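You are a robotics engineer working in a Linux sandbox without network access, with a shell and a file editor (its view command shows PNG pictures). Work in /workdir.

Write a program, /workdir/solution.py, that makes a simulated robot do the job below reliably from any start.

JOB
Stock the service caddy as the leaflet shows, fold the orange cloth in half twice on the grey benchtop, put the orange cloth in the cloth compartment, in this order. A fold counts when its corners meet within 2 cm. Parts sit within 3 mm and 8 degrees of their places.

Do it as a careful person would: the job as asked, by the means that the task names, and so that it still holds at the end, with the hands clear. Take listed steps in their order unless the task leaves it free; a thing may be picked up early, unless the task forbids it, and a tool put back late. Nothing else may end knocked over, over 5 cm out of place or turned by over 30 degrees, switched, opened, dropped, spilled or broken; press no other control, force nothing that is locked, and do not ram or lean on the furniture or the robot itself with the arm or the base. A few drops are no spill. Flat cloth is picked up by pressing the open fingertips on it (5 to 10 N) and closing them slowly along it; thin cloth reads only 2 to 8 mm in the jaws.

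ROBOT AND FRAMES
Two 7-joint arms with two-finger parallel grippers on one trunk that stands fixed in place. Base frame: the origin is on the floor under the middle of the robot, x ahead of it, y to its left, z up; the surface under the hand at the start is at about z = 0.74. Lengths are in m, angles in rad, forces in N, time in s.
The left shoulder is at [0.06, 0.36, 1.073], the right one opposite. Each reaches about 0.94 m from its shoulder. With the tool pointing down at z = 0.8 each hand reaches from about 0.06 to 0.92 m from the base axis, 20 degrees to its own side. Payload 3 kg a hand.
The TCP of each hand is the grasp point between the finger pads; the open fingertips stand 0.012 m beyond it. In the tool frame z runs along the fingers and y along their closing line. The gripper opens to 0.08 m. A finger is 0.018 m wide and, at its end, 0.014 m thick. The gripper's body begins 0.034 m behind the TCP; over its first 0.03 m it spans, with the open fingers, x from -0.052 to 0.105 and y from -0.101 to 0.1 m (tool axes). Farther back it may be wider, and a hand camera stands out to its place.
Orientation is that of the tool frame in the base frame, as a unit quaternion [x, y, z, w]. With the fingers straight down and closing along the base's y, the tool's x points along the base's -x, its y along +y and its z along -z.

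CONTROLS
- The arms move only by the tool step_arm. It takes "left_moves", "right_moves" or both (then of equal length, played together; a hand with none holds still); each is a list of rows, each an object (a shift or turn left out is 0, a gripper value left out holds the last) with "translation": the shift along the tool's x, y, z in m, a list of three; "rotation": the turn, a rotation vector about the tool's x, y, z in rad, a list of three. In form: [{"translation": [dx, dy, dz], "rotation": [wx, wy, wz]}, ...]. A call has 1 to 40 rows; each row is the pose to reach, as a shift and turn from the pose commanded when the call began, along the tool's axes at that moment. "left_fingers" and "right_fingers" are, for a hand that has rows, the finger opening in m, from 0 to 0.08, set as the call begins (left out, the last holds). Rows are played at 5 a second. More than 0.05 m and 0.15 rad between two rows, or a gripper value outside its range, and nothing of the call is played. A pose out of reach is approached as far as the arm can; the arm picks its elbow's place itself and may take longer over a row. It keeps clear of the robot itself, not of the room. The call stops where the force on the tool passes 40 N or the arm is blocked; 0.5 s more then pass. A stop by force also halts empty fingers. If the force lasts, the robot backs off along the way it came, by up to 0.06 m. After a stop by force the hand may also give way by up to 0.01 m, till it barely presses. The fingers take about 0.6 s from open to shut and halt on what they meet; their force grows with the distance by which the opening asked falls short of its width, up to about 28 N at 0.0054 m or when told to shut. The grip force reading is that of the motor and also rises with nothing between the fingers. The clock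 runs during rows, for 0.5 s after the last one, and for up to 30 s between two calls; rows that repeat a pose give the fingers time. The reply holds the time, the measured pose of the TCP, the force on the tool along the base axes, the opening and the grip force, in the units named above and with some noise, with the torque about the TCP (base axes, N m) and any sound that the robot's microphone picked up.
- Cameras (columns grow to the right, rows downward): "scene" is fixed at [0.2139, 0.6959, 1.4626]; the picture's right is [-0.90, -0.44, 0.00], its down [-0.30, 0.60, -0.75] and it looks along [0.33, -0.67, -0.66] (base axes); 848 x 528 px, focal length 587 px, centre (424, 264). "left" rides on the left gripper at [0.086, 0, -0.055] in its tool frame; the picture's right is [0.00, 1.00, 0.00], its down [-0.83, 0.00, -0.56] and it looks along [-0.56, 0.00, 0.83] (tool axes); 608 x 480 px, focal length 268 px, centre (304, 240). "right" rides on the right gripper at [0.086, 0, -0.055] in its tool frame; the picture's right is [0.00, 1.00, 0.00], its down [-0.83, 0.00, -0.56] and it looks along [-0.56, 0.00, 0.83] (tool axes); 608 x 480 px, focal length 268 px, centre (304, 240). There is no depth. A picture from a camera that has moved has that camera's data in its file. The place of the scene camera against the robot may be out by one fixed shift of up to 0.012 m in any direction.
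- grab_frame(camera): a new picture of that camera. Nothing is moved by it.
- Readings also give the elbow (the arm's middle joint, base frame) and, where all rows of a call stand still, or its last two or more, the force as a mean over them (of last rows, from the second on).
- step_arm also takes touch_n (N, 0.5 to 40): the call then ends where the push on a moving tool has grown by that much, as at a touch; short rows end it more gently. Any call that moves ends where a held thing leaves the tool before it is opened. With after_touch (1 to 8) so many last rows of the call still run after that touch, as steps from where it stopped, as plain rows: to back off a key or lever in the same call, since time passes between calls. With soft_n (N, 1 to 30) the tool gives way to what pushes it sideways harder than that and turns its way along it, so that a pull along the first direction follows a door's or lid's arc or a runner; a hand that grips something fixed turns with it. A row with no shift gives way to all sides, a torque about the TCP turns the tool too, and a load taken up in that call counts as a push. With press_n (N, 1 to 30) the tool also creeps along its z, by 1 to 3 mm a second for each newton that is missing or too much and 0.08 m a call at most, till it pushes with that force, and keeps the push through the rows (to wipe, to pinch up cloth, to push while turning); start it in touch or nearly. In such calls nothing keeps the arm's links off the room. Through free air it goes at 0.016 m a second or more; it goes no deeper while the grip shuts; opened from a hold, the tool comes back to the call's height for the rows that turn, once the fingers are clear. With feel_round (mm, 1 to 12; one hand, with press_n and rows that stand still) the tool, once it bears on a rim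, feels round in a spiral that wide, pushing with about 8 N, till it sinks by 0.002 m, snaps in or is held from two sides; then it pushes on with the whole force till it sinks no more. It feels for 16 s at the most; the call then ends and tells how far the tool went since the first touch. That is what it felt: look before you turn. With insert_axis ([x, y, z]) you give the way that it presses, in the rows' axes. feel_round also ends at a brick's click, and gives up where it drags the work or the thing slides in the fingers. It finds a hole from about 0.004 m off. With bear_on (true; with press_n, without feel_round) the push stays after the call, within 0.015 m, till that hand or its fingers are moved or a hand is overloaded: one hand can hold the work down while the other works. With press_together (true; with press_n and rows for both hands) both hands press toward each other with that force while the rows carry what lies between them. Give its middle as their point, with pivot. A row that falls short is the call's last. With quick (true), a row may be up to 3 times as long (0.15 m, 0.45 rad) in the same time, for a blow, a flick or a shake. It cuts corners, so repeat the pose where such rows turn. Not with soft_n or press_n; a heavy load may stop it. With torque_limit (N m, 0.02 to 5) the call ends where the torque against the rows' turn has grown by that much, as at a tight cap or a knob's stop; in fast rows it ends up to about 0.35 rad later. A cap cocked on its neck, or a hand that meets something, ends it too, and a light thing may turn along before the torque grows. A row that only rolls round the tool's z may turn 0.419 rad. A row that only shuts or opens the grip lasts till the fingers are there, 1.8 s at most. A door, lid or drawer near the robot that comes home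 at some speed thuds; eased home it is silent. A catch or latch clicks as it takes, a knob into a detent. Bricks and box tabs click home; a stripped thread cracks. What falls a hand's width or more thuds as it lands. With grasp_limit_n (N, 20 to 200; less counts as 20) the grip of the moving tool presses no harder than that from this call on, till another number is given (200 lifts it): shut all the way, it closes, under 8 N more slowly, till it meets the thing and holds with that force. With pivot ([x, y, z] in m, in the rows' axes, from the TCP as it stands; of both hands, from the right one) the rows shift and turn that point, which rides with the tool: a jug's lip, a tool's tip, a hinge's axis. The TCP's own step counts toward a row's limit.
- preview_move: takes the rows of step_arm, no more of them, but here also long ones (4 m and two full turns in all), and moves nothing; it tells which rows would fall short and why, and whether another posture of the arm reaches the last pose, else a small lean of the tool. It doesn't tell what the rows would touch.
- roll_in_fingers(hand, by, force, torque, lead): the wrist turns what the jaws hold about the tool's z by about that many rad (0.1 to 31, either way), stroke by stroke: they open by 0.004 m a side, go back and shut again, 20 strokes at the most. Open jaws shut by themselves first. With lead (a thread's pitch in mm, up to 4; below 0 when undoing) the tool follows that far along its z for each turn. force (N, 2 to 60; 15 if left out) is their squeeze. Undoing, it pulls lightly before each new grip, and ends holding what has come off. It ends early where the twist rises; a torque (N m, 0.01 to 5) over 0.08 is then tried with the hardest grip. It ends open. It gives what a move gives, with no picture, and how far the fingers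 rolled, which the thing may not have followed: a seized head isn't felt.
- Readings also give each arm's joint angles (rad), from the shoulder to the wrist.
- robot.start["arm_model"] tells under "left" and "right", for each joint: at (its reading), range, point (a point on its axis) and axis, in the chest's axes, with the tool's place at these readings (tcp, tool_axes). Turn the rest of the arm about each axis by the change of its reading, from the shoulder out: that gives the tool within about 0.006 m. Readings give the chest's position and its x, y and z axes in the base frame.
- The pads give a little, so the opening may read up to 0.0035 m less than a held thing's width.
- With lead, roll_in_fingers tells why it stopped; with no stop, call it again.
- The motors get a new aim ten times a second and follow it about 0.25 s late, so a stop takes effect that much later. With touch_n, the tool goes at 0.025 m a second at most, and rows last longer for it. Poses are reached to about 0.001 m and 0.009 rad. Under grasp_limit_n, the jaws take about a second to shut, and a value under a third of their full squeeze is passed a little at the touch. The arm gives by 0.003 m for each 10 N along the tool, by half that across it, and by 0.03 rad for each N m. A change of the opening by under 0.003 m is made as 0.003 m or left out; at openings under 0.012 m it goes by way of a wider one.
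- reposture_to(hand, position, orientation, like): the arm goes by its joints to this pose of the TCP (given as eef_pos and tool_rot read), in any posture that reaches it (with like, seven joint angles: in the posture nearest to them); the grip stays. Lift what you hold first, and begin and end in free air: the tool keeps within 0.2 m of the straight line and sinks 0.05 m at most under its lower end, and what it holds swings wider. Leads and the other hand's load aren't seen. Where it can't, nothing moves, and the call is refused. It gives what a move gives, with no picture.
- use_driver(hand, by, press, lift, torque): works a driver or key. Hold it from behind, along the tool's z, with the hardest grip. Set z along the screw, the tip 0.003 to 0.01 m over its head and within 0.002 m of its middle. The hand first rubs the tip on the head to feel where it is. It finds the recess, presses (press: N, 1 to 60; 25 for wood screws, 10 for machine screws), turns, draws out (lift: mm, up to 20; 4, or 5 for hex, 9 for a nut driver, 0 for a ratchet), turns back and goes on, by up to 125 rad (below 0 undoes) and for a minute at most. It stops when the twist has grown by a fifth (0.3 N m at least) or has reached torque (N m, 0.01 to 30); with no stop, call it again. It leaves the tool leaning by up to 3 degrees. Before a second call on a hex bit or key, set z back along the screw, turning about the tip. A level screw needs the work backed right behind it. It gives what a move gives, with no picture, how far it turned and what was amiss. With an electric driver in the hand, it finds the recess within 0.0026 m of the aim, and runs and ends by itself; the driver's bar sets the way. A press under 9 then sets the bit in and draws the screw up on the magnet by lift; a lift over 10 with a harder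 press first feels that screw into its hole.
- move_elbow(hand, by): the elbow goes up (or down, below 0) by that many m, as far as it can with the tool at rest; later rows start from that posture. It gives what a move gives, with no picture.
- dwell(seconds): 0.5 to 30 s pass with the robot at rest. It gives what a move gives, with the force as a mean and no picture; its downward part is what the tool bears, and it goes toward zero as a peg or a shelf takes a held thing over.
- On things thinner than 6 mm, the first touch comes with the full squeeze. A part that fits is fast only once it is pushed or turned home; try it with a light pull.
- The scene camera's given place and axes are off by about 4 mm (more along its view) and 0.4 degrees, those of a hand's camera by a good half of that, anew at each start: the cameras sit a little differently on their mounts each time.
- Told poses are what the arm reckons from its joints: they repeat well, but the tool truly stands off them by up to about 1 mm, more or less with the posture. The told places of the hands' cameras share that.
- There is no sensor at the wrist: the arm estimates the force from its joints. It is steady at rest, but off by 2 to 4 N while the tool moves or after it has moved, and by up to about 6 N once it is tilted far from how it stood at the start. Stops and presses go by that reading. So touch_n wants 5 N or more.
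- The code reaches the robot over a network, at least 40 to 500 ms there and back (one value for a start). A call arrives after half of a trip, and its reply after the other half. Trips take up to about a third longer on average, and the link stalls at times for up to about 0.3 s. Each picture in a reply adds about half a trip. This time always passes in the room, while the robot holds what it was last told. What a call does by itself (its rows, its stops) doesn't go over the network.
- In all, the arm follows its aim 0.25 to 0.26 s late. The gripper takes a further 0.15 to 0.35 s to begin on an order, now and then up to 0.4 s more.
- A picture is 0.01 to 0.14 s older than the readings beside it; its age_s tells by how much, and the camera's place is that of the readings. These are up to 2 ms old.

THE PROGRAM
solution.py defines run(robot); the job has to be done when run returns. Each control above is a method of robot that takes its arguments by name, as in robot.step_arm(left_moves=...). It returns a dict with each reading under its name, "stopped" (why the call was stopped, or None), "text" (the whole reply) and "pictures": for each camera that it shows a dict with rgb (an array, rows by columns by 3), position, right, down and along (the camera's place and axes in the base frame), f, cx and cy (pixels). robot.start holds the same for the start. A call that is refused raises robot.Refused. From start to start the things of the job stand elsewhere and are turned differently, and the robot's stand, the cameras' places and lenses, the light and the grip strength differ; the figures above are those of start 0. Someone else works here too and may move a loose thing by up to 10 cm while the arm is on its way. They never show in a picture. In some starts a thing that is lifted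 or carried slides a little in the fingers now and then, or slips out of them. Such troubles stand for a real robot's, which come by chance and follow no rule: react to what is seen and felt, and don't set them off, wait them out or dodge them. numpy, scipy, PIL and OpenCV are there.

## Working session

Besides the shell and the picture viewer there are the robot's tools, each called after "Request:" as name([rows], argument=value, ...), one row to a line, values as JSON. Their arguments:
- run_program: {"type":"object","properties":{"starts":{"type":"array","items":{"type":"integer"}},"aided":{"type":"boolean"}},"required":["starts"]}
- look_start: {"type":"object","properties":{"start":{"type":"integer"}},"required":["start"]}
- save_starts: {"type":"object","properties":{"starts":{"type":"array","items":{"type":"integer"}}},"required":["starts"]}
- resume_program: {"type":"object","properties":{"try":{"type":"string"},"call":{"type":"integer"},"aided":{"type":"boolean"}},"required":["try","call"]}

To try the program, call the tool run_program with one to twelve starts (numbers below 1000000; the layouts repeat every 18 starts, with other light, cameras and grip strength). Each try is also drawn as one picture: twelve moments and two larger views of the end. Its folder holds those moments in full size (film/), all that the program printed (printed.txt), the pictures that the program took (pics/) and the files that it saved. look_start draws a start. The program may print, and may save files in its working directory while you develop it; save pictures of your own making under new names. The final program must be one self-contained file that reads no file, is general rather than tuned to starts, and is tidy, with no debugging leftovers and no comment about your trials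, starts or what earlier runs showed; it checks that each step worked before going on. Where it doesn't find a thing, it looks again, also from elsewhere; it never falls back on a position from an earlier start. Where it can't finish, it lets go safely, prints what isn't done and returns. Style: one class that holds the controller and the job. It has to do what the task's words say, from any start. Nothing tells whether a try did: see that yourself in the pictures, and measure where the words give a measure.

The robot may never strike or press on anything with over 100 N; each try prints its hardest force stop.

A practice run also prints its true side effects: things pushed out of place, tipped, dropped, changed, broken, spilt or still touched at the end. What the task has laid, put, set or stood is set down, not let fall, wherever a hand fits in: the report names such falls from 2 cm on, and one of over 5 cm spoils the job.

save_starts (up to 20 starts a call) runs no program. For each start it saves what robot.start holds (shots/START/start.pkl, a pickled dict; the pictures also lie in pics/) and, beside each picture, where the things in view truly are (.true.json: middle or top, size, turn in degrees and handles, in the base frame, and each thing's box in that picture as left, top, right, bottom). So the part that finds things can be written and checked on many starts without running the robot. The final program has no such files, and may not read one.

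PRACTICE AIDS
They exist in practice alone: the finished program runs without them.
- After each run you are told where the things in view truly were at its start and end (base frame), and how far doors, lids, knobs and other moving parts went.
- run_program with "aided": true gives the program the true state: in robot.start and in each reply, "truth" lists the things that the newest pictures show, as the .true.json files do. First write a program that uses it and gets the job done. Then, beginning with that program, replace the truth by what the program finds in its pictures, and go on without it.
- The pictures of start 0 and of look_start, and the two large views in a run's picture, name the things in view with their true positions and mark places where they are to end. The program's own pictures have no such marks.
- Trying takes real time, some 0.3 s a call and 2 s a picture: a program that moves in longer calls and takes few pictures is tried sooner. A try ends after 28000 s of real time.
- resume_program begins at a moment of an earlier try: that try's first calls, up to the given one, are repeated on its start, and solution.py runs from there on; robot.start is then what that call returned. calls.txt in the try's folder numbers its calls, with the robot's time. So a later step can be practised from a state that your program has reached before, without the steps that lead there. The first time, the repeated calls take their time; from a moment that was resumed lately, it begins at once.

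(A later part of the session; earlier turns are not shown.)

```bash
cd /workdir; cat src/a_head.py src/b_geom.py src/d_ctrl.py src/z_run.py
```

```text
"""Stock the service caddy, fold the orange cloth twice and lay it into the cloth compartment.

A tool pose is (x, y, z, yaw, pitch, roll) in the base frame. With all angles 0 the fingers
point down and close along y, and the hand camera is on the robot's side. A positive pitch
leans the fingertips away from the camera. The place of a thing is a 4 x 4 matrix.
"""
import itertools
import math
from types import SimpleNamespace as Bag

import cv2
import numpy as np
from scipy.ndimage import gaussian_filter1d, minimum_filter1d
from scipy.optimize import least_squares
from scipy.spatial.distance import cdist
from scipy.spatial.transform import Rotation

HANDS = ("left", "right")
OTHER = {"left": "right", "right": "left"}
SIDE = {"left": 1.0, "right": -1.0}
SHOULDER = {"left": np.array([0.06, 0.36, 1.073]), "right": np.array([0.06, -0.36, 1.073])}
UP = np.array([0.0, 0.0, 1.0])
FINGERTIP = 0.012
ELBOW_ROOM = 0.03  # the least gap between the two arms
RIGHTING = 0.44  # the pitch at which a fallen part is taken, so that a quarter turn stands it up

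BENCH_HEIGHT = 0.74
BENCH_SIZE = (0.58, 0.835)
WALL = 0.303  # from the middle of the bench
LEAFLET_WIDTH, LEAFLET_DEPTH = 0.42, 0.193
LEAFLET_FOOT, LEAFLET_TOP = (0.0, 0.003), (0.153, 0.265)  # (depth, height) of the sheet's edges
CADDY_SIZE = (0.316, 0.2, 0.024)
CADDY_FLOOR, SOCKET_RIM, SOCKET_WALL = 0.004, 0.0205, 0.0036
COMPARTMENT_MIDDLE, COMPARTMENT_SIZE = (-0.059, 0.0), 0.19
CLOTH_SIDE = 0.283
HEM_INSET = 0.014  # how far from its edges the cloth is pinched
PINCH = 0.04  # the opening with which the fingertips are set on it
TUNE = Bag(op=0.046, margin=0.009, roll=0.015, press=8, short=0.046, h=0.038, tilt=0.35, rise=0.17, inset=0.025, tol=0.02,
           lay=((0.12, 0.22), (0.12, 0.22), (0.12, 0.22), (0.12, 0.165), (0.09, 0.125), (0.05, 0.08), (0.02, 0.04), (0, 0.012), (0, 0.012)))
# The fingertips' courses as (distance, height). The first lays half of a hanging cloth down;
# the second, measured from the edge that trails, carries the held edge back onto it.
HALF_LAY = ((0.03, 0.255), (0.09, 0.22), (0.16, 0.185), (0.22, 0.15))
FOLD_ARC = ((0.16, 0.115), (0.13, 0.105), (0.09, 0.09), (0.05, 0.06), (0.025, 0.03), (0.012, 0.011), (0.007, 0), (0.007, 0))

LID = 0.010  # tubes and pots have a darker lid; boxes have their label in the upper half
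LABEL_FREE = 0.55  # the share of a part's picture that its label leaves to its colour at the least
# Hue (degrees), its tolerance and the least saturation, with the benchtop taken as grey.
COLOURS = {
    "red": (2, 9, 0.40), "brown": (20, 8, 0.28), "orange": (34, 13, 0.33), "yellow": (46.5, 6, 0.45),
    "green": (138, 30, 0.22), "blue": (220, 18, 0.35), "purple": (265, 18, 0.26),
}


def solid(colour, size, bottom, top, bevel=0.0007):
    """An upright prism with blunt edges: a cylinder for one size (diameter), a box for two."""
    def ring(inset):
        if len(size) == 1:
            turn = np.linspace(0, 2 * math.pi, 24, endpoint=False)
            return np.c_[np.cos(turn), np.sin(turn)] * (size[0] / 2 - inset)
        return np.array([[1, 1], [-1, 1], [-1, -1], [1, -1]]) * (np.array(size) / 2 - inset - bevel / 2)

    levels = ((bevel, bottom), (0, bottom + bevel), (0, top - bevel), (bevel, top))
    points = np.vstack([np.c_[ring(inset), np.full(len(ring(0)), z)] for inset, z in levels])
    return Bag(colour=colour, round=len(size) == 1, size=np.resize(size, 2), ring=ring(0),
               bottom=bottom, top=top, points=points)


def part(name, socket, hold, *solids):
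    """A part, its socket's place in the caddy and the height at which it is held."""
    body, key = solids[0], next(s for s in solids if s.colour != "white")
    return Bag(name=name, socket=socket, hold=hold, solids=solids, body=body, key=key, round=body.round,
               bottle=body.round and len(solids) > 1, size=body.size,
               height=solids[-1].top, points=np.vstack([s.points for s in solids]))


# The leaflet's steps, in their order.
PARTS = (
    part("white cleaner bottle", (0.128, 0.0702), 0.050,
         solid("white", [0.028], 0, 0.0613), solid("red", [0.0156], 0.0613, 0.072)),
    part("black battery pack", (0.128, 0.0234), 0.048,
         solid("black", [0.016, 0.030], 0, 0.056), solid("white", [0.007, 0.011], 0.056, 0.0593)),
    part("green screw tube", (0.128, -0.0234), 0.046, solid("green", [0.0218], 0, 0.058)),
    part("brown oil bottle", (0.128, -0.0702), 0.043,
         solid("brown", [0.025], 0, 0.0495), solid("white", [0.0124], 0.0495, 0.060)),
    part("yellow grease pot", (0.066, 0.0702), 0.036, solid("yellow", [0.0309], 0, 0.040)),
    part("purple fuse box", (0.066, 0.0234), 0.037, solid("purple", [0.018, 0.024], 0, 0.040)),
    part("blue servo tester", (0.066, -0.0234), 0.041,
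         solid("blue", [0.017, 0.032], 0, 0.046), solid("black", [0.0097], 0.046, 0.0544)),
    part("red horn box", (0.066, -0.0702), 0.037, solid("red", [0.024, 0.028], 0, 0.042)),
)


# ---------------------------------------------------------------- geometry

def unit(v):
    return v / (np.linalg.norm(v, axis=-1, keepdims=True) + 1e-12)


def wrap(angle, around=0.0, period=2 * math.pi):
    return (angle - around + period / 2) % period - period / 2 + around


def heading(v):
    return math.atan2(v[1], v[0])


def place(origin, turn=(0, 0, 0)):
    """The matrix of a place, from its origin and a rotation vector or a yaw."""
    matrix = np.eye(4)
    matrix[:3, :3] = Rotation.from_rotvec(UP * turn if np.isscalar(turn) else turn).as_matrix()
    matrix[:3, 3] = origin
    return matrix


def carry(matrix, points):
    return np.asarray(points) @ matrix[:3, :3].T + matrix[:3, 3]


def tool_place(pose):
    matrix = place(pose[:3])
    matrix[:3, :3] = Rotation.from_euler("ZYX", [pose[3], -pose[4], pose[5]]).as_matrix() * [-1, 1, -1]
    return matrix


def tool_pose(hand, matrix):
    """The pose of a tool place, with the yaw taken within the wrist's range."""
    yaw, pitch, roll = Rotation.from_matrix(matrix[:3, :3] * [-1, 1, -1]).as_euler("ZYX")
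    middle = heading(matrix[:3, 3] - SHOULDER[hand]) - SIDE[hand] * math.pi / 4
    return np.r_[matrix[:3, 3], wrap(yaw, middle), -pitch, roll]


def pose_at(point, yaw=0.0, pitch=0.0, roll=0.0):
    return np.r_[point, yaw, pitch, roll]


def shifted(pose, by):
    return pose + np.r_[by, 0, 0, 0]


def lifted(poses, by):
    return {hand: shifted(pose, UP * by) for hand, pose in poses.items()}


def backed(pose, distance):
    return shifted(pose, -distance * tool_place(pose)[:3, 2])


def viewing(point, distance, yaw=0.0, pitch=-0.3):
    """The tool pose whose camera has the point in the clear part of its picture."""
    axes = tool_place(pose_at((0, 0, 0), yaw, pitch))[:3, :3]
    camera = np.asarray(point) - distance * axes @ [-0.37, 0, 0.93]
    return pose_at(camera - axes @ [0.086, 0, -0.055], yaw, pitch)


def steps_between(a, b, step, turn=0.13):
    return max(1, math.ceil(max(np.linalg.norm(b[:3] - a[:3]) / step, np.linalg.norm(b[3:] - a[3:]) / turn)))


def subdivided(course, count):
    return np.vstack([np.linspace(a, b, count + 1)[1:] for a, b in zip(course, course[1:])])


def lattice(*axes):
    return np.stack(np.meshgrid(*axes, indexing="ij"), -1).reshape(-1, len(axes))


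def block(low, high, pitch):
    return lattice(*[np.linspace(a, b, math.ceil((b - a) / pitch) + 1) for a, b in zip(low, high)])


def along_ring(ring, pitch, shortest=0.0):
    """Points along the sides of a closed polygon that are long enough, and its direction at each."""
    points, directions = [], []
    for a, b in zip(ring, np.roll(ring, -1, 0)):
        length = np.linalg.norm(b - a)
        count = max(int(length > shortest), round(length / pitch))
        share = (np.arange(count) + 1) / (count + 1)
        points.append(a + share[:, None] * (b - a))
        directions.append(np.tile(unit(b - a), (count, 1)))
    return np.vstack(points), np.vstack(directions)


def rectangle(size, z=0.0):
    return np.c_[np.array([[1, 1], [-1, 1], [-1, -1], [1, -1]]) * np.array(size[:2]) / 2, np.full(4, z)]


def lies(matrix):
    return matrix[2, 2] < 0.7


def end_for_end(thing, matrix):
    return matrix @ place(UP * thing.body.top, (math.pi, 0, 0))


def postures(thing, fallen, step):
    """The ways in which a part can stand, or lie, on the origin."""
    if not fallen:
        return [place((0, 0, 0), yaw) for yaw in np.arange(0, step / 2 if thing.round else 3.1, step)]
    return [place(UP * thing.size[side] / 2, yaw) @ place((0, 0, 0), (0, math.pi / 2, 0))
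            @ place(-UP * thing.height / 2, side * math.pi / 2)
            for side in range(2 - thing.round) for yaw in np.arange(0, 6.2 if len(thing.solids) > 1 else 3.1, step)]


def squared(thing, in_hand):
    """How a part sits in the tool's frame once the closing pads have squared it up."""
    local = in_hand[1, :3] * [1, 1, 0]
    across = in_hand[:3, :3] @ unit(local if thing.round else local * (np.abs(local) == np.abs(local).max()))
    matrix = place((0, 0, 0), np.cross(across, [0, 1, 0])) @ in_hand
    matrix[1, 3] = 0
    return matrix


def solid_distance(shape, matrix, points):
    local = (points - matrix[:3, 3]) @ matrix[:3, :3]
    if shape.round:
        across = np.linalg.norm(local[:, :2], axis=1, keepdims=True) - shape.size[0] / 2
    else:
        across = np.abs(local[:, :2]) - shape.size / 2
    gaps = np.c_[across, np.maximum(local[:, 2] - shape.top, shape.bottom - local[:, 2])]
    return np.linalg.norm(np.maximum(gaps, 0), axis=1) + np.minimum(gaps.max(1), 0)


def caddy_distance(matrix, points):
    """Distance from the caddy, with only the cloth compartment taken as hollow."""
    local = (points - matrix[:3, 3]) @ matrix[:3, :3]
    outside = (np.abs(local[:, :2]) - np.array(CADDY_SIZE[:2]) / 2).max(1)
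    hollow = COMPARTMENT_SIZE / 2 - np.abs(local[:, :2] - COMPARTMENT_MIDDLE).max(1)
    return np.maximum.reduce([outside, hollow, local[:, 2] - CADDY_SIZE[2]])


def leaflet_distance(matrix, points):
    """Distance from the leaflet with its stand, whose origin is the middle of its foot."""
    x, y, z = ((points - matrix[:3, 3]) @ matrix[:3, :3]).T
    slope = unit(np.subtract(LEAFLET_TOP, LEAFLET_FOOT))
    front = np.maximum(z * slope[0] - x * slope[1], -x)
    gaps = np.c_[np.maximum.reduce([front, z - LEAFLET_TOP[1], x - LEAFLET_DEPTH]), np.abs(y) - LEAFLET_WIDTH / 2]
    return np.linalg.norm(np.maximum(gaps, 0), axis=1) + np.minimum(gaps.max(1), 0)


# ---------------------------------------------------------------- the arm's shape

HAND_BODY = np.vstack([
    block((-0.013, -0.096, -0.034), (0.013, 0.096, -0.034), 0.012),
    block((-0.023, -0.102, -0.066), (0.023, 0.102, -0.066), 0.024),
    block((-0.023, -0.102, -0.115), (0.023, 0.102, -0.115), 0.046),
    block((-0.052, -0.017, -0.083), (-0.028, 0.017, -0.043), 0.024),
    block((0.072, -0.016, -0.083), (0.108, 0.016, -0.044), 0.024),
])
PAD = block((-0.009, 0, -0.005), (0.009, 0.0145, FINGERTIP), 0.009)
KNUCKLE = np.vstack([block((-0.010, 0.010, -0.012), (0.010, 0.020, -0.012), 0.01),
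                     block((-0.011, 0.010, -0.034), (0.011, 0.027, -0.021), 0.013)])


def fingers(opening, shape):
    one = shape + [0, opening / 2, 0]
    return one, one * [1, -1, 1]


def hand_balls(hand, pose):
    return np.vstack([np.c_[carry(tool_place(pose), HAND_BODY), np.full(len(HAND_BODY), 0.004)], arm_shape(hand, pose)[1]])


def gap_between(balls, others):
    return (cdist(balls[:, :3], others[:, :3]) - balls[:, 3:] - others[:, 3]).min()


def arms_gap(poses):
    return gap_between(*[hand_balls(hand, pose) for hand, pose in poses.items()])


def leaned(pose, turn):
    """The pose, turned about its TCP by a rotation vector."""
    matrix = place(pose[:3], turn)[:3, :3] @ tool_place(pose)[:3, :3]
    yaw, pitch, roll = Rotation.from_matrix(matrix * [-1, 1, -1]).as_euler("ZYX")
    return pose_at(pose[:3], wrap(yaw, pose[3]), -pitch, roll)


def at_ease(hand, pose):
    """The pose, leaned no more than the arm needs far out or close to its shoulder."""
    outward = unit((pose[:3] - SHOULDER[hand]) * [1, 1, 0])
    for lean in sorted(np.arange(-14, 20) * 0.05, key=abs):
        eased = leaned(pose, lean * np.cross(outward, UP))
        flange = backed(eased, 0.207)[:3] - SHOULDER[hand]
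        if math.hypot(*flange[:2]) > 0.33 and arm_shape(hand, shifted(eased, 0.02 * outward))[0]:
            return eased
    return pose


def kept_apart(poses):
    """The hands' poses at ease, and leaned away from each other till there is room between them."""
    if len(poses) == 1:
        return {hand: at_ease(hand, pose) for hand, pose in poses.items()}
    axis = np.cross(UP, unit((poses["left"] - poses["right"])[:3]))
    for lean in np.arange(0, 0.75, 0.05):
        apart = {hand: at_ease(hand, leaned(pose, SIDE[hand] * lean * axis)) for hand, pose in poses.items()}
        if arms_gap(apart) > ELBOW_ROOM:
            break
    return apart


def arm_shape(hand, pose):
    """Whether the arm reaches the pose with its elbow up, and balls that cover its wrist."""
    matrix = tool_place(pose)
    axis = matrix[:3, 2]
    flange = pose[:3] - 0.207 * axis
    outward = unit((flange - SHOULDER[hand]) * [1, 1, 0])
    hinge = np.cross(outward, UP)
    for _ in range(4):
        offset = unit(np.cross(hinge, axis))
        wrist = flange - 0.088 * offset
        span = wrist - SHOULDER[hand]
        length = np.linalg.norm(span)
        outward = unit(span * [1, 1, 0])
        corner = math.acos(np.clip((0.3928**2 + length**2 - 0.3266**2) / (2 * 0.3928 * length), -1, 1))
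        slope = math.asin(span[2] / length) - corner - 0.212
        forearm = outward * math.cos(slope) + UP * math.sin(slope)
        bend = np.cross(axis, forearm)
        hinge = unit(bend + 0.3 * max(0.0, 1 - np.linalg.norm(bend) / 0.5) * np.cross(outward, UP))
        hinge *= math.copysign(1, hinge @ np.cross(outward, UP) + 0.3)
    flex = math.atan2(bend @ hinge, axis @ forearm)
    twist = wrap(math.atan2(hinge @ matrix[:3, 0], -hinge @ matrix[:3, 1]), pose[3] - heading(outward))
    twist *= SIDE[hand]
    sideways = abs(axis @ np.cross(outward, UP))
    reached = 0.215 < length < 0.695 and -3.4 < twist < 1.85 and (flex > 0.25 or flex > -0.4 and sideways < 0.08)
    inner = wrist + SIDE[hand] * 0.075 * hinge
    balls = [(pose[:3] - 0.14 * axis, 0.055), (flange, 0.06), (flange - 0.05 * axis, 0.055), (wrist, 0.065),
             (inner, 0.06), (inner - 0.1 * forearm, 0.06), (wrist - 0.22 * forearm, 0.075)]
    return reached, np.array([np.r_[centre, radius] for centre, radius in balls])


class CaddyJob:
    """The controller of the two arms and the job that it does."""

    def __init__(self, robot):
        self.robot = robot
        self.reading = robot.start
        self.mount = {hand: np.eye(4) for hand in HANDS}
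        self.grey = {}
        self.table = BENCH_HEIGHT
        self.bench = self.caddy = self.leaflet = None
        self.places, self.last_seen, self.refuted = {}, {}, []
        self.mishap = False
        self.stocked = set()
        self.held = {hand: None for hand in HANDS}
        self.heap = np.zeros((0, 3))
        self.chance = np.random.default_rng(0)

    # ------------------------------------------------------------ moving

    def tool(self, hand):
        turn = Rotation.from_quat(self.reading[hand + "_tool_rot"]).as_rotvec()
        return place(self.reading[hand + "_eef_pos"], turn)

    def pose(self, hand):
        return tool_pose(hand, self.tool(hand))

    def opening(self, hand):
        return self.reading[hand + "_grip_width"]

    def rows(self, hand, poses):
        back = np.linalg.inv(self.tool(hand))
        steps = [back @ tool_place(pose) for pose in poses]
        return [{"translation": m[:3, 3].tolist(), "rotation": Rotation.from_matrix(m[:3, :3]).as_rotvec().tolist()}
                for m in steps]

    def move(self, ways, step=0.04, grips=None, **options):
        """Take each hand through its list of poses, together. False if something stopped them."""
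        tracks = {hand: [self.pose(hand)] for hand in ways}
        for goals in zip(*ways.values()):
            count = max(steps_between(tracks[hand][-1], goal, step) for hand, goal in zip(ways, goals))
            for hand, goal in zip(ways, goals):
                tracks[hand] += list(np.linspace(tracks[hand][-1], goal, count + 1)[1:])
        options.update({hand + "_fingers": float(width) for hand, width in (grips or {}).items()})
        tracks = {hand: track[1:] for hand, track in tracks.items()}
        while any(tracks.values()):
            count = 20 if any(abs(t[:40][-1][3] - t[0][3]) > 2.6 for t in tracks.values()) else 40
            moves = {hand + "_moves": self.rows(hand, track[:count]) for hand, track in tracks.items()}
            self.reading = self.robot.step_arm(**moves, **options)
            if self.reading["stopped"]:
                return False
            tracks = {hand: track[count:] for hand, track in tracks.items()}
            if any(t and np.linalg.norm((t[0] - self.pose(hand))[:3]) > 0.048 for hand, t in tracks.items()):
                return False
        return True

    def grip(self, widths, rows=5, **options):
        options.update({hand + "_fingers": float(width) for hand, width in widths.items()})
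        self.reading = self.robot.step_arm(**{hand + "_moves": [{}] * rows for hand in widths}, **options)

    def near(self, hand, pose, tolerance=0.004):
        gap = self.pose(hand) - pose
        return np.linalg.norm(gap[:3]) < tolerance and np.linalg.norm(wrap(gap[3:])) < 10 * tolerance

    def room(self, points, target=None):
        """How far each point is from the leaflet, the wall and the parts other than a target."""
        gaps = [leaflet_distance(self.leaflet, points), WALL - carry(np.linalg.inv(self.bench), points)[:, 0]]
        if target is not None:
            gaps.append(caddy_distance(self.caddy, points))
        for thing in PARTS:
            if thing.name in self.places and thing is not target:
                gaps += [solid_distance(shape, self.places[thing.name], points) for shape in thing.solids]
        return np.min(gaps, axis=0)

    def clearance(self, hand, poses, opening, target=None, lenient=False):
        """The least gap between the arm and the room over these poses; -1 if one is out of reach."""
        tips = np.vstack(fingers(opening, np.vstack([PAD, KNUCKLE])))
        if self.held[hand] is not None:
            tips = np.vstack([tips, carry(self.held[hand].matrix, self.held[hand].thing.points[::3])])
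        points, radii, lowest = [], [], np.inf
        for pose in poses:
            reached, balls = arm_shape(hand, pose)
            if not reached and not lenient:
                return -1.0
            matrix = tool_place(pose)
            body = carry(matrix, HAND_BODY)
            points += [carry(matrix, tips), body, balls[:, :3]]
            radii += [np.zeros(len(tips) + len(body)), balls[:, 3]]
            lowest = min(lowest, body[:, 2].min(), (balls[:, 2] - balls[:, 3]).min())
        return min((self.room(np.vstack(points), target) - np.concatenate(radii)).min(), lowest - self.table)

    def routes(self, hand, start, goal):
        """Lists of poses to pass between two poses, the plainest first."""
        def raised(pose, z):
            return shifted(pose, UP * max(0.0, z - pose[2]))

        def drawn_back(pose, x):
            return shifted(pose, [min(0.0, x - pose[0]), 0, 0])

        cruise = self.table + 0.095 + (self.held[hand].thing.hold if self.held[hand] else 0.005)
        for z in (cruise, cruise + 0.06):
            a, b = raised(start, z), raised(goal, z)
            yield from ([a, b], [a, np.r_[a[:3], b[3:]], b], [a, np.r_[b[:3], a[3:]], b])
            for x in self.leaflet[0, 3] - np.array([0.0, 0.06, 0.12]):
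                yield [a, drawn_back(a, x), drawn_back(b, x), b]
            middle = np.array([self.leaflet[0, 3] - 0.14, SIDE[hand] * 0.06, z])
            yield [a, np.r_[middle, a[3:]], np.r_[middle, a[3], 0, 0], np.r_[middle, b[3], 0, 0], np.r_[middle, b[3:]], b]
        yield [raised(start, self.table + 0.35), raised(goal, self.table + 0.35)]

    def travel(self, hand, goal, opening=None):
        """Go to a pose in free air, round the leaflet and over everything else."""
        start, width = self.pose(hand), max(self.opening(hand), opening or 0)
        wanted = min(0.015, self.clearance(hand, [start, goal], width, lenient=True) - 0.001)
        best, best_route = -np.inf, None
        for route in self.routes(hand, start, goal):
            corners = [start] + route + [goal]
            poses = np.vstack([np.linspace(a, b, steps_between(a, b, 0.02, 0.2) + 1)[1:]
                               for a, b in zip(corners, corners[1:])])
            gap = self.clearance(hand, poses, width, lenient=True)
            merit = min(0.0, gap - wanted) - 0.002 * sum(not arm_shape(hand, pose)[0] for pose in poses)
            if merit > best and gap > min(wanted, 0.003) - 0.002:
                best, best_route = merit, route
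            if best == 0:
                break
        if best_route is None:
            return False
        arrived = self.move({hand: best_route + [goal]}, grips=None if opening is None else {hand: opening})
        if arrived and not self.near(hand, goal) and self.near(hand, goal, 0.03):
            self.move({hand: [goal, goal]})
        return self.near(hand, goal, 0.008)

    def parking(self, hand):
        return pose_at((0.38, 0.47 if hand == "left" else self.bench[1, 3] - 0.42, self.table + 0.26))

    def park(self, hand):
        if not self.near(hand, self.parking(hand), 0.03):
            self.travel(hand, self.parking(hand))

    # ------------------------------------------------------------ looking

    def look(self, hand):
        """A picture from a hand, with the benchtop's colour as 1 and the hand itself blanked."""
        shot = self.robot.grab_frame(camera=hand)["pictures"][hand]
        told = place(shot["position"])
        told[:3, :3] = Rotation.from_matrix(np.c_[shot["right"], shot["down"], shot["along"]]).as_matrix()
        view = Bag(hand=hand, told=told, camera=told @ self.mount[hand], maps={},
                   focal=np.array([shot["f"], shot["cx"] - 0.5, shot["cy"] - 0.5]),
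                   rgb=cv2.GaussianBlur(shot["rgb"].astype(np.float32), (0, 0), 0.6))
        own = [points for shape in (PAD, np.vstack([PAD[PAD[:, 2] < 0], KNUCKLE]))
               for points in fingers(self.opening(hand), shape)]
        view = without(view, [carry(self.tool(hand), points) for points in own])
        view.rgb[425:] = np.nan
        if self.bench is None:
            spots = block((0.42, -0.24, self.table), (0.55, 0.16, self.table), 0.01)
        else:
            spots = carry(self.bench, block((-0.27, -0.16, 0), (0.27, 0.4, 0), 0.01))
            spots = spots[leaflet_distance(self.leaflet, spots) > 0.02]
        tones = sample(view.rgb, pixels(view, spots))
        tones = tones[np.isfinite(tones[:, 0])]
        tones = tones[np.ptp(tones, axis=1) < 0.3 * tones.max(1, initial=0)]
        if hand in self.grey:
            relative = tones / self.grey[hand]
            tones = tones[(np.ptp(relative, axis=1) < 0.12 * relative.max(1, initial=0)) & (relative[:, 1] > 0.5)]
        if len(tones) > 40:
            self.grey[hand] = np.median(tones, axis=0)
        view.rgb /= self.grey.get(hand, np.nanmedian(view.rgb[::8, ::8], axis=(0, 1)))
        return view

    def find_caddy(self, view, around, span, turn):
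        """The caddy's place within a span and turn of the given one, and the share of its rims met."""
        points, directions = socket_outline()
        rims, holes = [(points + inset * np.cross(UP, directions))[::3] for inset in (0.0018, 0.009)]

        def light_on_dark(v):
            light = np.nan_to_num(v.rgb.mean(2), nan=1.0)
            floor = cv2.morphologyEx(light, cv2.MORPH_OPEN, np.ones((11, 11)))
            return cv2.GaussianBlur((light - floor) * ramp(floor, 0.8, 0.55), (0, 0), 1.0) + 0 * v.rgb[..., 0]

        origins = around[:3, 3] + block((-span, -span, 0), (span, span, 0), 0.003)
        yaws = heading(around[:2, 0]) + np.linspace(-turn, turn, 2 * round(turn / 0.05) + 1)
        rough, = sweep([view], light_on_dark, rims, holes, origins, yaws)
        return refine([view], rough, socket_outline, (0.005, 0.005, 0.005, 0, 0, 0.03), (4, 3, 2), True)

    def find_leaflet(self, views):
        points, directions = leaflet_outline()
        normal = unit(np.array([-LEAFLET_TOP[1], 0, LEAFLET_TOP[0]]))
        inward = np.cross(normal, directions)[::2]

        def warmth(v):
            paper = 6 * np.log((v.rgb[..., 0] + 0.1) / (v.rgb[..., 2] + 0.1))
            return cv2.GaussianBlur(np.clip(paper, -0.3, 0.7) + 0.5 * v.rgb[..., 1].clip(0, 1.3), (0, 0), 1.5)

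        origins = lattice(np.arange(0.48, 0.9, 0.006), np.arange(-0.32, 0.15, 0.006), [self.table])
        guesses = sweep(views, warmth, points[::2] + 0.007 * inward, points[::2] - 0.007 * inward, origins,
                        np.arange(-0.12, 0.13, 0.03), 4)
        return max((refine(views, guess, leaflet_outline, (0.01, 0.01, 0, 0, 0, 0.03), (9, 5, 3, 2), True)
                    for guess in guesses), key=lambda fit: fit[1])

    def find_bench(self, views):
        points, directions = bench_outline()
        inward = np.cross(UP, directions)
        expected = np.r_[carry(self.caddy, [0.0875, 0.278, 0])[:2], self.table]

        def coolness(v):
            return 4 * np.log((v.rgb[..., 2] + 0.1) / (v.rgb[..., 0] + 0.1)) + v.rgb[..., 1]

        origins = expected + block((-0.1, -0.1, 0), (0.1, 0.1, 0), 0.004)
        rough, = sweep(views, coolness, points + 0.004 * inward, points - 0.004 * inward, origins,
                       [heading(self.caddy[:2, 0])])
        return refine(views, rough, bench_outline, (0.005, 0.005, 0, 0, 0, 0.01), (4, 2), True)

    def calibrate(self, hand, views, with_caddy):
        """Find how the camera sits on its mount, and with it the caddy, from views of the sockets."""
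        mount, caddy, points = self.mount[hand], self.caddy, socket_outline()[0][::6]
        spread = np.r_[0.002, 0.002, 0.003, [0.002] * 3, np.array([0.005, 0.005, 0.001, 0.02]) * (with_caddy or 1e-3)]
        seen = [pixels(view, carry(self.find_caddy(view, caddy, 0.024, 0)[0], points)) for view in views]

        def arrange(state, view):
            return (view.told @ mount @ place(state[:3], state[3:6]),
                    place(state[6:9]) @ caddy @ place((0, 0, 0), state[9]))

        def misses(scaled):
            setups = [arrange(scaled * spread, view) for view in views]
            return np.r_[np.ravel([project(camera, view.focal, carry(matrix, points)) - spots
                                   for (camera, matrix), view, spots in zip(setups, views, seen)]), scaled]

        start = least_squares(misses, np.zeros(len(spread)), loss="soft_l1").x * spread
        state, share = fit_edges(views, arrange, socket_outline, spread, (4, 3, 2, 2), True, start)
        if share > 0.55:
            self.mount[hand] = mount @ place(state[:3], state[3:6])
            self.caddy = arrange(state, views[0])[1]
            self.table = self.bench[2, 3] = self.leaflet[2, 3] = self.caddy[2, 3]
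        return share

    def survey(self):
        """Find the caddy, the leaflet and the bench, and calibrate both hand cameras."""
        self.move({hand: [np.r_[self.pose(hand)[:2], 1.1, self.pose(hand)[3:]]] for hand in HANDS})
        for aside in (0, -0.07, 0.06):
            views = []
            for x, pitch in ((0.44, -0.3), (0.5, 0.4), (0.58, -0.15)):
                self.move({hand: [pose_at((x, SIDE[hand] * 0.26 - 0.08 + aside, 1.1), 0, pitch)] for hand in HANDS})
                views += [self.look(hand) for hand in HANDS]
            self.caddy, caddy_share = self.find_caddy(views[-1], place((0.53, -0.42, self.table)), 0.2, 0.15)
            leaflet, leaflet_share = self.find_leaflet(views)
            bench, bench_share = self.find_bench(views)
            if min(caddy_share, leaflet_share, bench_share) > 0.4:
                break
        else:
            raise RuntimeError("the caddy, the leaflet or the bench cannot be made out")
        self.leaflet, self.bench, self.caddy[2, 3] = leaflet, bench, self.table
        self.park("left")
        sockets = carry(self.caddy, [0.097, 0, SOCKET_RIM])
        for hand, stands in (("right", ((0.2, 0, -0.35), (0.2, 0, 0.25), (0.19, 1.57, 0.1), (0.19, 2.3, -0.3))),
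                             ("left", ((0.3, -1.1, 0.5), (0.24, -1.1, 0.5)))):
            views = []
            for distance, yaw, pitch in stands:
                poses = [viewing(sockets, distance + more, yaw, pitch) for more in np.arange(0, 0.3, 0.02)]
                pose = next((p for p in poses if self.clearance(hand, [p], 0.08) > 0.02), None)
                if pose is not None and self.travel(hand, pose):
                    views.append(self.look(hand))
            if self.calibrate(hand, views, hand == "right") <= 0.55 and hand == "right":
                raise RuntimeError("the sockets cannot be measured")
            if hand == "right":
                self.park(hand)

    # ------------------------------------------------------------ the job

    def run(self):
        self.survey()
        self.scan()
        for thing in PARTS:
            self.stock(thing)


def run(robot):
    CaddyJob(robot).run()
```

```bash
cd /workdir; cat src/c_see.py
```

```text
# ---------------------------------------------------------------- pictures

def project(camera, focal, points):
    local = (points - camera[:3, 3]) @ camera[:3, :3]
    return local[..., :2] / np.maximum(local[..., 2:], 0.01) * focal[0] + focal[1:]


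def pixels(view, points):
    return project(view.camera, view.focal, np.asarray(points))


def ground(view, spots, z):
    """Where the lines of sight through these pixels meet the level z."""
    flat = (np.asarray(spots, float) - view.focal[1:]) / view.focal[0]
    rays = np.concatenate([flat, np.ones_like(flat[..., :1])], -1) @ view.camera[:3, :3].T
    return view.camera[:3, 3] + rays * (z - view.camera[2, 3]) / np.minimum(rays[..., 2:], -1e-3)


def sample(image, spots):
    """Image values at the given pixels; NaN outside the picture."""
    flat = np.ascontiguousarray(spots, np.float32).reshape(-1, 2)
    grid = np.resize(flat, (len(flat) // 1024 + 1, 1024, 2))
    values = cv2.remap(image, grid, None, cv2.INTER_LINEAR, borderValue=(np.nan,) * 4)
    return values.reshape(-1, *image.shape[2:])[:len(flat)].reshape(spots.shape[:-1] + image.shape[2:])


def mean_seen(values, least=0.4):
    """The mean over the last axis without NaN; NaN where too few values are left."""
    seen = np.isfinite(values)
    mean = np.where(seen, values, 0).sum(-1) / np.maximum(seen.sum(-1), 1)
    return np.where(seen.sum(-1) > least * values.shape[-1], mean, np.nan)


def cover(view, points, margin=2):
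    """A mask of the pixels that the convex hull of the points takes up."""
    mask = np.zeros(view.rgb.shape[:2], np.uint8)
    hull = cv2.convexHull(np.clip(pixels(view, points), -5000, 5000).round().astype(np.int32))
    cv2.fillConvexPoly(mask, hull, 1)
    cv2.polylines(mask, [hull], True, 1, 2 * margin + 1)
    return mask > 0


def without(view, bodies):
    """The view with the pixels blanked that these convex bodies hide."""
    rgb = view.rgb.copy()
    for points in bodies:
        rgb[cover(view, points)] = np.nan
    return Bag(**{**vars(view), "rgb": rgb, "maps": {}})


def ramp(values, low, high):
    return np.clip((values - low) / (high - low), 0, 1)


def likeness(view, colour):
    """For each pixel, from 0 to 1, how well it has the named colour."""
    if colour not in view.maps:
        hue, saturation, value = cv2.split(cv2.cvtColor(np.nan_to_num(view.rgb), cv2.COLOR_RGB2HSV))
        if colour == "black":
            width = 2 * round(0.022 * view.focal[0] / max(0.1, view.camera[2, 3] - BENCH_HEIGHT - 0.03)) + 1
            around = cv2.morphologyEx(value, cv2.MORPH_CLOSE, np.ones((width, width))).clip(0.05, 1)
            darkest = cv2.erode(np.nan_to_num(view.rgb.max(2), nan=1), np.ones((width // 2, width // 2))) + 0.02
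            fit = ramp(value / around, 0.78, 0.48) * ramp(value / darkest, 2.6, 1.6) * ramp(saturation * value, 0.14, 0.08)
        elif colour == "white":
            red, _, blue = cv2.split(np.nan_to_num(view.rgb) + 0.05)
            fit = ramp(red / blue, 1.025, 1.055) * ramp(saturation, 0.3, 0.15) * ramp(value, 0.4, 0.6)
        else:
            middle, tolerance, least = COLOURS[colour]
            fit = ramp(np.abs(wrap(hue, middle, 360) - middle), 1.25 * tolerance, 0.75 * tolerance)
            fit *= ramp(saturation, 0.75 * least, 1.25 * least) * ramp(value, 0.08, 0.16)
        view.maps[colour] = np.where(np.isnan(view.rgb[..., 0]), np.nan, fit).astype(np.float32)
    return view.maps[colour]


def silhouette(view, matrix, shape, pitch):
    """Points on the outline of a convex solid in a view, and the outline's direction there."""
    spots = pixels(view, carry(matrix, shape.points)).astype(np.float32)
    ring = shape.points[cv2.convexHull(spots, returnPoints=False)[:, 0]]
    return along_ring(ring, pitch, 0.0012)


def depth_inside(view, matrix, shape, points):
    """How many pixels inside a solid's outline the points of the same thing appear."""
    hull = cv2.convexHull(pixels(view, carry(matrix, shape.points)).astype(np.float32))
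    return np.array([cv2.pointPolygonTest(hull, tuple(p), True) for p in pixels(view, carry(matrix, points)).tolist()])


def sees_top(thing, view, matrix):
    return carry(np.linalg.inv(matrix), view.camera[:3, 3])[2] > thing.body.top


def part_outline(thing, view, matrix):
    points, directions = silhouette(view, matrix, thing.body, 0.002)
    if len(thing.solids) > 1:
        clear = depth_inside(view, matrix, thing.solids[1], points) < -1.5
        cap_points, cap_directions = silhouette(view, matrix, thing.solids[1], 0.002)
        shown = sees_top(thing, view, matrix) | (depth_inside(view, matrix, thing.body, cap_points) < -1.5)
        points = np.vstack([points[clear], cap_points[shown]])
        directions = np.vstack([directions[clear], cap_directions[shown]])
    return points, directions


def telling(thing, matrix):
    """The solid by whose colour a part is known: a fallen bottle may hide its cap."""
    return thing.body if lies(matrix) else thing.key


def part_probes(thing, view, matrix):
    """Points that show the part's main colour, points around it that do not, and its cap."""
    key, top = telling(thing, matrix), thing.solids[-1]
    points, directions = silhouette(view, matrix, key, 0.004)
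    middle = key.points.mean(0)
    sight = carry(np.linalg.inv(matrix), view.camera[:3, 3]) - middle
    outward = unit(np.cross(directions, sight))
    outward *= np.sign(((points - middle) * outward).sum(1, keepdims=True))
    inside = np.vstack([points - 0.002 * outward, (points[::2] + middle) / 2])
    cap = UP[None] * (top.bottom + 3 * top.top) / 4
    if top is not key and sees_top(thing, view, matrix):
        inside = inside[depth_inside(view, matrix, top, inside) < -0.5]
    elif top is key or depth_inside(view, matrix, key, cap)[0] > -1:
        cap = cap[:0]
    return inside, points + 0.003 * outward, cap


def part_scores(thing, view, matrix, shifts):
    """How well a view shows the part at the given place, moved by each of the shifts."""
    def seen(points, colour):
        return mean_seen(sample(likeness(view, colour), pixels(view, carry(matrix, points) + shifts[:, None])))

    inside, outside, cap = part_probes(thing, view, matrix)
    shown, around = [seen(points, telling(thing, matrix).colour) for points in (inside, outside)]
    score = 0.5 * shown + 0.5 * np.minimum(1, shown / LABEL_FREE) - 1.2 * around
    if len(cap):
        score *= 0.8 + 0.2 * np.nan_to_num(seen(cap, thing.solids[-1].colour), nan=0.5)
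    return score


def top_sign(thing, view, matrix):
    """How clearly a view shows the lid or label where this place has it: about 1 if so, 0 if not."""
    top, ring = thing.body.top, thing.body.ring
    if thing.round:
        normals, light, dark = unit(ring), top - LID - np.array([0.0015, 0.0025]), top - LID + np.array([0.0015, 0.0025])
    else:
        ring = lattice(np.array([-0.5, 0.5]), np.linspace(-0.3, 0.3, 7)) * thing.size
        normals, light, dark = np.sign(ring) * [1, 0], top * np.linspace(0.6, 0.82, 5), top * np.linspace(0.18, 0.4, 5)
    eye = carry(np.linalg.inv(matrix), view.camera[:3, 3]) - UP * top / 2
    ring = ring[normals @ unit(eye)[:2] > 0.3]
    spots = [pixels(view, carry(matrix, np.c_[np.repeat(ring, len(z), 0), np.tile(z, len(ring))])) for z in (light, dark)]
    if thing.round:
        plain = np.min([sample(likeness(view, thing.key.colour), s) for s in spots], axis=0) > 0.5
        contrast = np.log(np.divide(*[sample(view.rgb, s[plain]).max(1) + 0.02 for s in spots])) / 0.2
    else:
        contrast = np.log(np.divide(*[sample(view.rgb, s).min(1) + 0.05 for s in spots]))
    return np.nanmedian(contrast) if np.isfinite(contrast).sum() > 3 else 0.0


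def socket_outline(*_):
    rims = [along_ring(np.c_[s.ring + p.socket, np.full(len(s.ring), SOCKET_RIM)], 0.004)
            for p in PARTS for s in [solid("white", p.size[:2 - p.round] + 2 * SOCKET_WALL, 0, 0, 0)]]
    return np.vstack([r[0] for r in rims]), np.vstack([r[1] for r in rims])


def leaflet_outline(*_):
    (x0, z0), (x1, z1), y = LEAFLET_FOOT, LEAFLET_TOP, LEAFLET_WIDTH / 2
    return along_ring(np.array([[x0, y, z0], [x0, -y, z0], [x1, -y, z1], [x1, y, z1]]), 0.008)


def bench_outline(*_):
    """The free edges of the benchtop: the near one and the left one."""
    points, directions = along_ring(rectangle(BENCH_SIZE), 0.01)
    free = (directions[:, 0] < -0.5) | (directions[:, 1] < -0.5)
    return points[free], directions[free]


def fit_edges(views, arrange, outline, spread, reaches, bright_inside=False, start=0.0):
    """Fit an outline to the edges in the views.

    arrange(state, view) gives the camera's place and the thing's place for a state, which
    is expected within spread of 0. Blur may swell the whole outline a little. Returns the
    state and the share of the outline in sight that lies on an edge, with short sides
    counting as much as long ones.
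    """
    state, swell, share = np.zeros(len(spread)) + start, 0.0, 0.0
    for reach in reaches:
        found, in_sight, weights = [], [], []
        for view in views:
            camera, matrix = arrange(state, view)
            points, directions = outline(view, matrix)
            spots = project(camera, view.focal, carry(matrix, points))
            course = unit(project(camera, view.focal, carry(matrix, points + 1e-4 * directions)) - spots)
            normals = course[:, ::-1] * [-1, 1]
            offsets = np.arange(-reach - 0.75, reach + 0.8, 0.25)
            profile = np.sqrt(sample(view.rgb, spots[:, None] + normals[:, None] * offsets[:, None]))
            change = profile[:, :-6] - profile[:, 6:]
            strength = change.sum(2) / math.sqrt(3) if bright_inside else np.linalg.norm(change, axis=2)
            offsets = offsets[3:-3]
            clear = np.isfinite(strength).all(1)
            strength = np.nan_to_num(strength)
            peaks = (strength[:, 1:-1] >= strength[:, :-2]) & (strength[:, 1:-1] >= strength[:, 2:])
            merit = peaks * strength[:, 1:-1] * np.exp(-0.5 * (offsets[1:-1] / reach) ** 2)
            good = clear & (merit.max(1) > 0.035)
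            edges = spots + normals * offsets[1:-1][merit.argmax(1), None]
            found.append((view, points[good], edges[good], normals[good]))
            weight = clear.sum() / (8 + (np.maximum(normals @ normals[clear].T, 0) ** 8).sum(1))
            in_sight += list(weight[clear])
            weights += list(weight[good])
        if len(in_sight) < 12:
            return state, 0.0

        def misses(scaled):
            gaps = []
            for view, points, edges, normals in found:
                camera, matrix = arrange(scaled[1:] * spread, view)
                gaps.append(((project(camera, view.focal, carry(matrix, points)) - edges) * normals).sum(1))
            return np.concatenate(gaps) + 0.15 * scaled[0]

        def cost(scaled):
            gaps = misses(scaled)
            return np.r_[np.sign(gaps) * reach / 3 * np.sqrt(np.log1p((3 * gaps / reach) ** 2)), scaled]

        scaled = least_squares(cost, np.r_[swell, state / spread], max_nfev=12).x
        state, swell = scaled[1:] * spread, scaled[0]
        share = np.dot(np.abs(misses(scaled)) < 1.0, weights) / sum(in_sight)
    return state, share


def refine(views, matrix, outline, spread, reaches, bright_inside=False, axes=None):
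    """The place near the given one that fits best, and the share of its outline that is met.

    spread holds the expected shift and turn along and about the given axes (else the base's).
    """
    spread = np.asarray(spread, float)
    free = spread > 0
    pivot = place(matrix[:3, 3]) if axes is None else axes

    def moved(state):
        full = np.zeros(6)
        full[free] = state
        return pivot @ place(full[:3], full[3:]) @ np.linalg.inv(pivot) @ matrix

    state, share = fit_edges(views, lambda s, view: (view.camera, moved(s)), outline, spread[free], reaches,
                             bright_inside)
    return moved(state), share


def distinct(scored, count, apart):
    """The best few of (score, place) pairs that lie apart from each other."""
    best = []
    for _, matrix in sorted(scored, key=lambda pair: -pair[0]):
        if len(best) < count and all(np.linalg.norm(matrix[:3, 3] - other[:3, 3]) > apart for other in best):
            best.append(matrix)
    return best


def sweep(views, feature, inside, outside, origins, yaws, count=1):
    """Among level places, those where the feature is highest inside as against outside."""
    scored = []
    images = [feature(view).astype(np.float32) for view in views]
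    for yaw in yaws:
        turn = place((0, 0, 0), yaw)
        contrast = np.hstack([sample(image, pixels(view, carry(turn, inside) + origins[:, None]))
                              - sample(image, pixels(view, carry(turn, outside) + origins[:, None]))
                              for view, image in zip(views, images)])
        scores = np.nan_to_num(mean_seen(np.clip(contrast, -1, 1), 0.25), nan=-1)
        scored += [(scores[i], place(origins[i], yaw)) for i in np.argsort(-scores)[:20 * count]]
    return distinct(scored, count, 0.025)


# ---------------------------------------------------------------- the cloth's outline

def traced(mask, origin, pitch):
    """The outline of the largest patch in a map, counter-clockwise, with a point every 2 mm."""
    rings = cv2.findContours(mask.astype(np.uint8), cv2.RETR_EXTERNAL, cv2.CHAIN_APPROX_NONE)[0]
    ring = max(rings, key=cv2.contourArea, default=np.zeros((0, 1, 2)))[:, 0, ::-1] * pitch + origin
    if len(ring) < 40:
        return None
    ring = gaussian_filter1d(ring[::1 if signed_area(ring) > 0 else -1], 1.5, axis=0, mode="wrap")
    length = np.r_[0, np.cumsum(np.linalg.norm(ring - np.roll(ring, -1, 0), axis=1))]
    marks = np.arange(0, length[-1], 0.002)
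    return np.stack([np.interp(marks, length[:-1], values, period=length[-1]) for values in ring.T], 1)


def cross(a, b):
    return a[..., 0] * b[..., 1] - a[..., 1] * b[..., 0]


def square_to(way):
    """The direction a quarter turn to the left of this one."""
    return np.array([-way[1], way[0]])


def signed_area(ring):
    return cross(ring, np.roll(ring, -1, 0)).sum() / 2


def stretch_of(ring, first, last):
    return ring[np.arange(first, last + 1) % len(ring)]


def line_through(points):
    """The middle and direction of the line that fits the points, and their largest distance from it."""
    middle = points.mean(0)
    direction = np.linalg.svd(points - middle, full_matrices=False)[2][0]
    direction *= np.sign(direction @ (points[-1] - points[0]) + 1e-9)
    return middle, direction, np.abs(cross(points - middle, direction)).max()


def corners_of(ring):
    """The outline's convex corners: index, tip, inner angle, the ways of both edges and the way inward."""
    ahead, behind = [unit(np.roll(ring, -k, 0) - ring) for k in (12, -12)]
    angles = np.arctan2(cross(ahead, behind), (ahead * behind).sum(1)) % (2 * math.pi)
    found = []
    for i in np.flatnonzero((angles < 2.4) & (angles == minimum_filter1d(angles, 21, mode="wrap"))):
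        _, ahead, _ = line_through(stretch_of(ring, i + 4, i + 22))
        _, behind, _ = line_through(stretch_of(ring, i - 22, i - 4)[::-1])
        found.append(Bag(index=i, tip=ring[i], ahead=ahead, behind=behind, inward=unit(ahead + behind),
                         angle=math.atan2(cross(ahead, behind), ahead @ behind) % (2 * math.pi)))
    return found


def straight_run(ring, corner, way):
    """How many points of the outline run straight on from a corner, forward (1) or backward (-1)."""
    points = ring[(corner.index + way * np.arange(3, 170)) % len(ring)]
    return next((n for n in range(12, len(points)) if line_through(points[:n])[2] > 0.006), len(points)) + 2


def hems_of(ring):
    """Pairs of spots to pinch on what looks like one hem, from a corner on, each with a merit."""
    corners, found = [c for c in corners_of(ring) if 1.05 < c.angle < 1.95], []
    openness = signed_area(ring) / CLOTH_SIDE**2
    for a, b in itertools.permutations(corners, 2):
        points = stretch_of(ring, a.index, a.index + (b.index - a.index) % len(ring))
        bulge = np.abs(cross(points - a.tip, unit(b.tip - a.tip))).max()
        short = CLOTH_SIDE - 0.006 - np.linalg.norm(a.tip - b.tip)
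        misfit = max(short / 0.04, -short / 0.015) + bulge / 0.04 + abs(a.angle - 1.55) + abs(b.angle - 1.55)
        found.append(Bag(holds=[hem_hold(a, 1), hem_hold(b, -1)], whole=True, merit=2 + 1.4 * openness - misfit))
    for corner, way in itertools.product(corners, (1, -1)):
        run = straight_run(ring, corner, way)
        if 58 < run < 146 and openness > 0.3:
            merit = 0.6 + min(run, 110) / 110 - 1.5 * abs(corner.angle - 1.55)
            found += [Bag(holds=[hem_hold(corner, way), rim_hold(ring, corner.index + way * count)], whole=False,
                          merit=merit + 0.001 * (count - 100)) for count in {min(run - 6, n) for n in (85, 100, 115)}]
    return [hem for hem in found if hem.merit > 0.9]


def oblong_of(ring, short, long, tolerance):
    """Where the sides of the outline meet, counter-clockwise from the far left; None unless it is such an oblong."""
    box = cv2.boxPoints(cv2.minAreaRect(ring.astype(np.float32)))
    box = box[::1 if signed_area(box) > 0 else -1]
    box = np.roll(box, -np.argmax(box.sum(1)), 0)
    ends = (ring @ unit(unit(box - np.roll(box, 1, 0)) + unit(box - np.roll(box, -1, 0))).T).argmax(0)
    tips, counts = ring[ends], (np.roll(ends, -1) - ends) % len(ring)
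    sides = np.linalg.norm(tips - np.roll(tips, -1, 0), axis=1)
    misses = np.r_[sides - [short, long, short, long], np.linalg.norm(tips[:2] - tips[2:], axis=1) - math.hypot(short, long)]
    if np.abs(misses).max() > tolerance or signed_area(ring) < 0.93 * signed_area(tips):
        return None
    lines = [line_through(stretch_of(ring, end + 10, end + count - 10)) for end, count in zip(ends, counts)]
    return np.array([p + d * cross(q - p, e) / cross(d, e) for (p, d, _), (q, e, _) in zip(lines[-1:] + lines, lines)])


def corner_hold(corner):
    """Where to pinch a corner, and the heading across which the fingers close best."""
    return corner.tip + 0.023 * corner.inward, heading(corner.inward)


def hem_hold(corner, way):
    """The same, for fingers that close square to the hem that runs on from the corner this way."""
    return corner.tip + HEM_INSET * (corner.ahead + corner.behind), heading(corner.inward) - way * math.pi / 4


def rim_hold(ring, index):
    points = stretch_of(ring, index - 12, index + 12)
    chord = unit(points[-1] - points[0])
    return points[12] + HEM_INSET * square_to(chord), heading(chord)


def tips_of(ring):
    """Single spots to pinch, each with a merit: corners that are sharp and stick out come first."""
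    middle = ring.mean(0)
    return ([Bag(holds=[corner_hold(c)], merit=0.3 - 0.5 * max(0.0, c.angle - 1.6) + 3 * np.linalg.norm(c.tip - middle))
             for c in corners_of(ring)] + [Bag(holds=[rim_hold(ring, i)], merit=-0.5) for i in range(0, len(ring), 30)])
```

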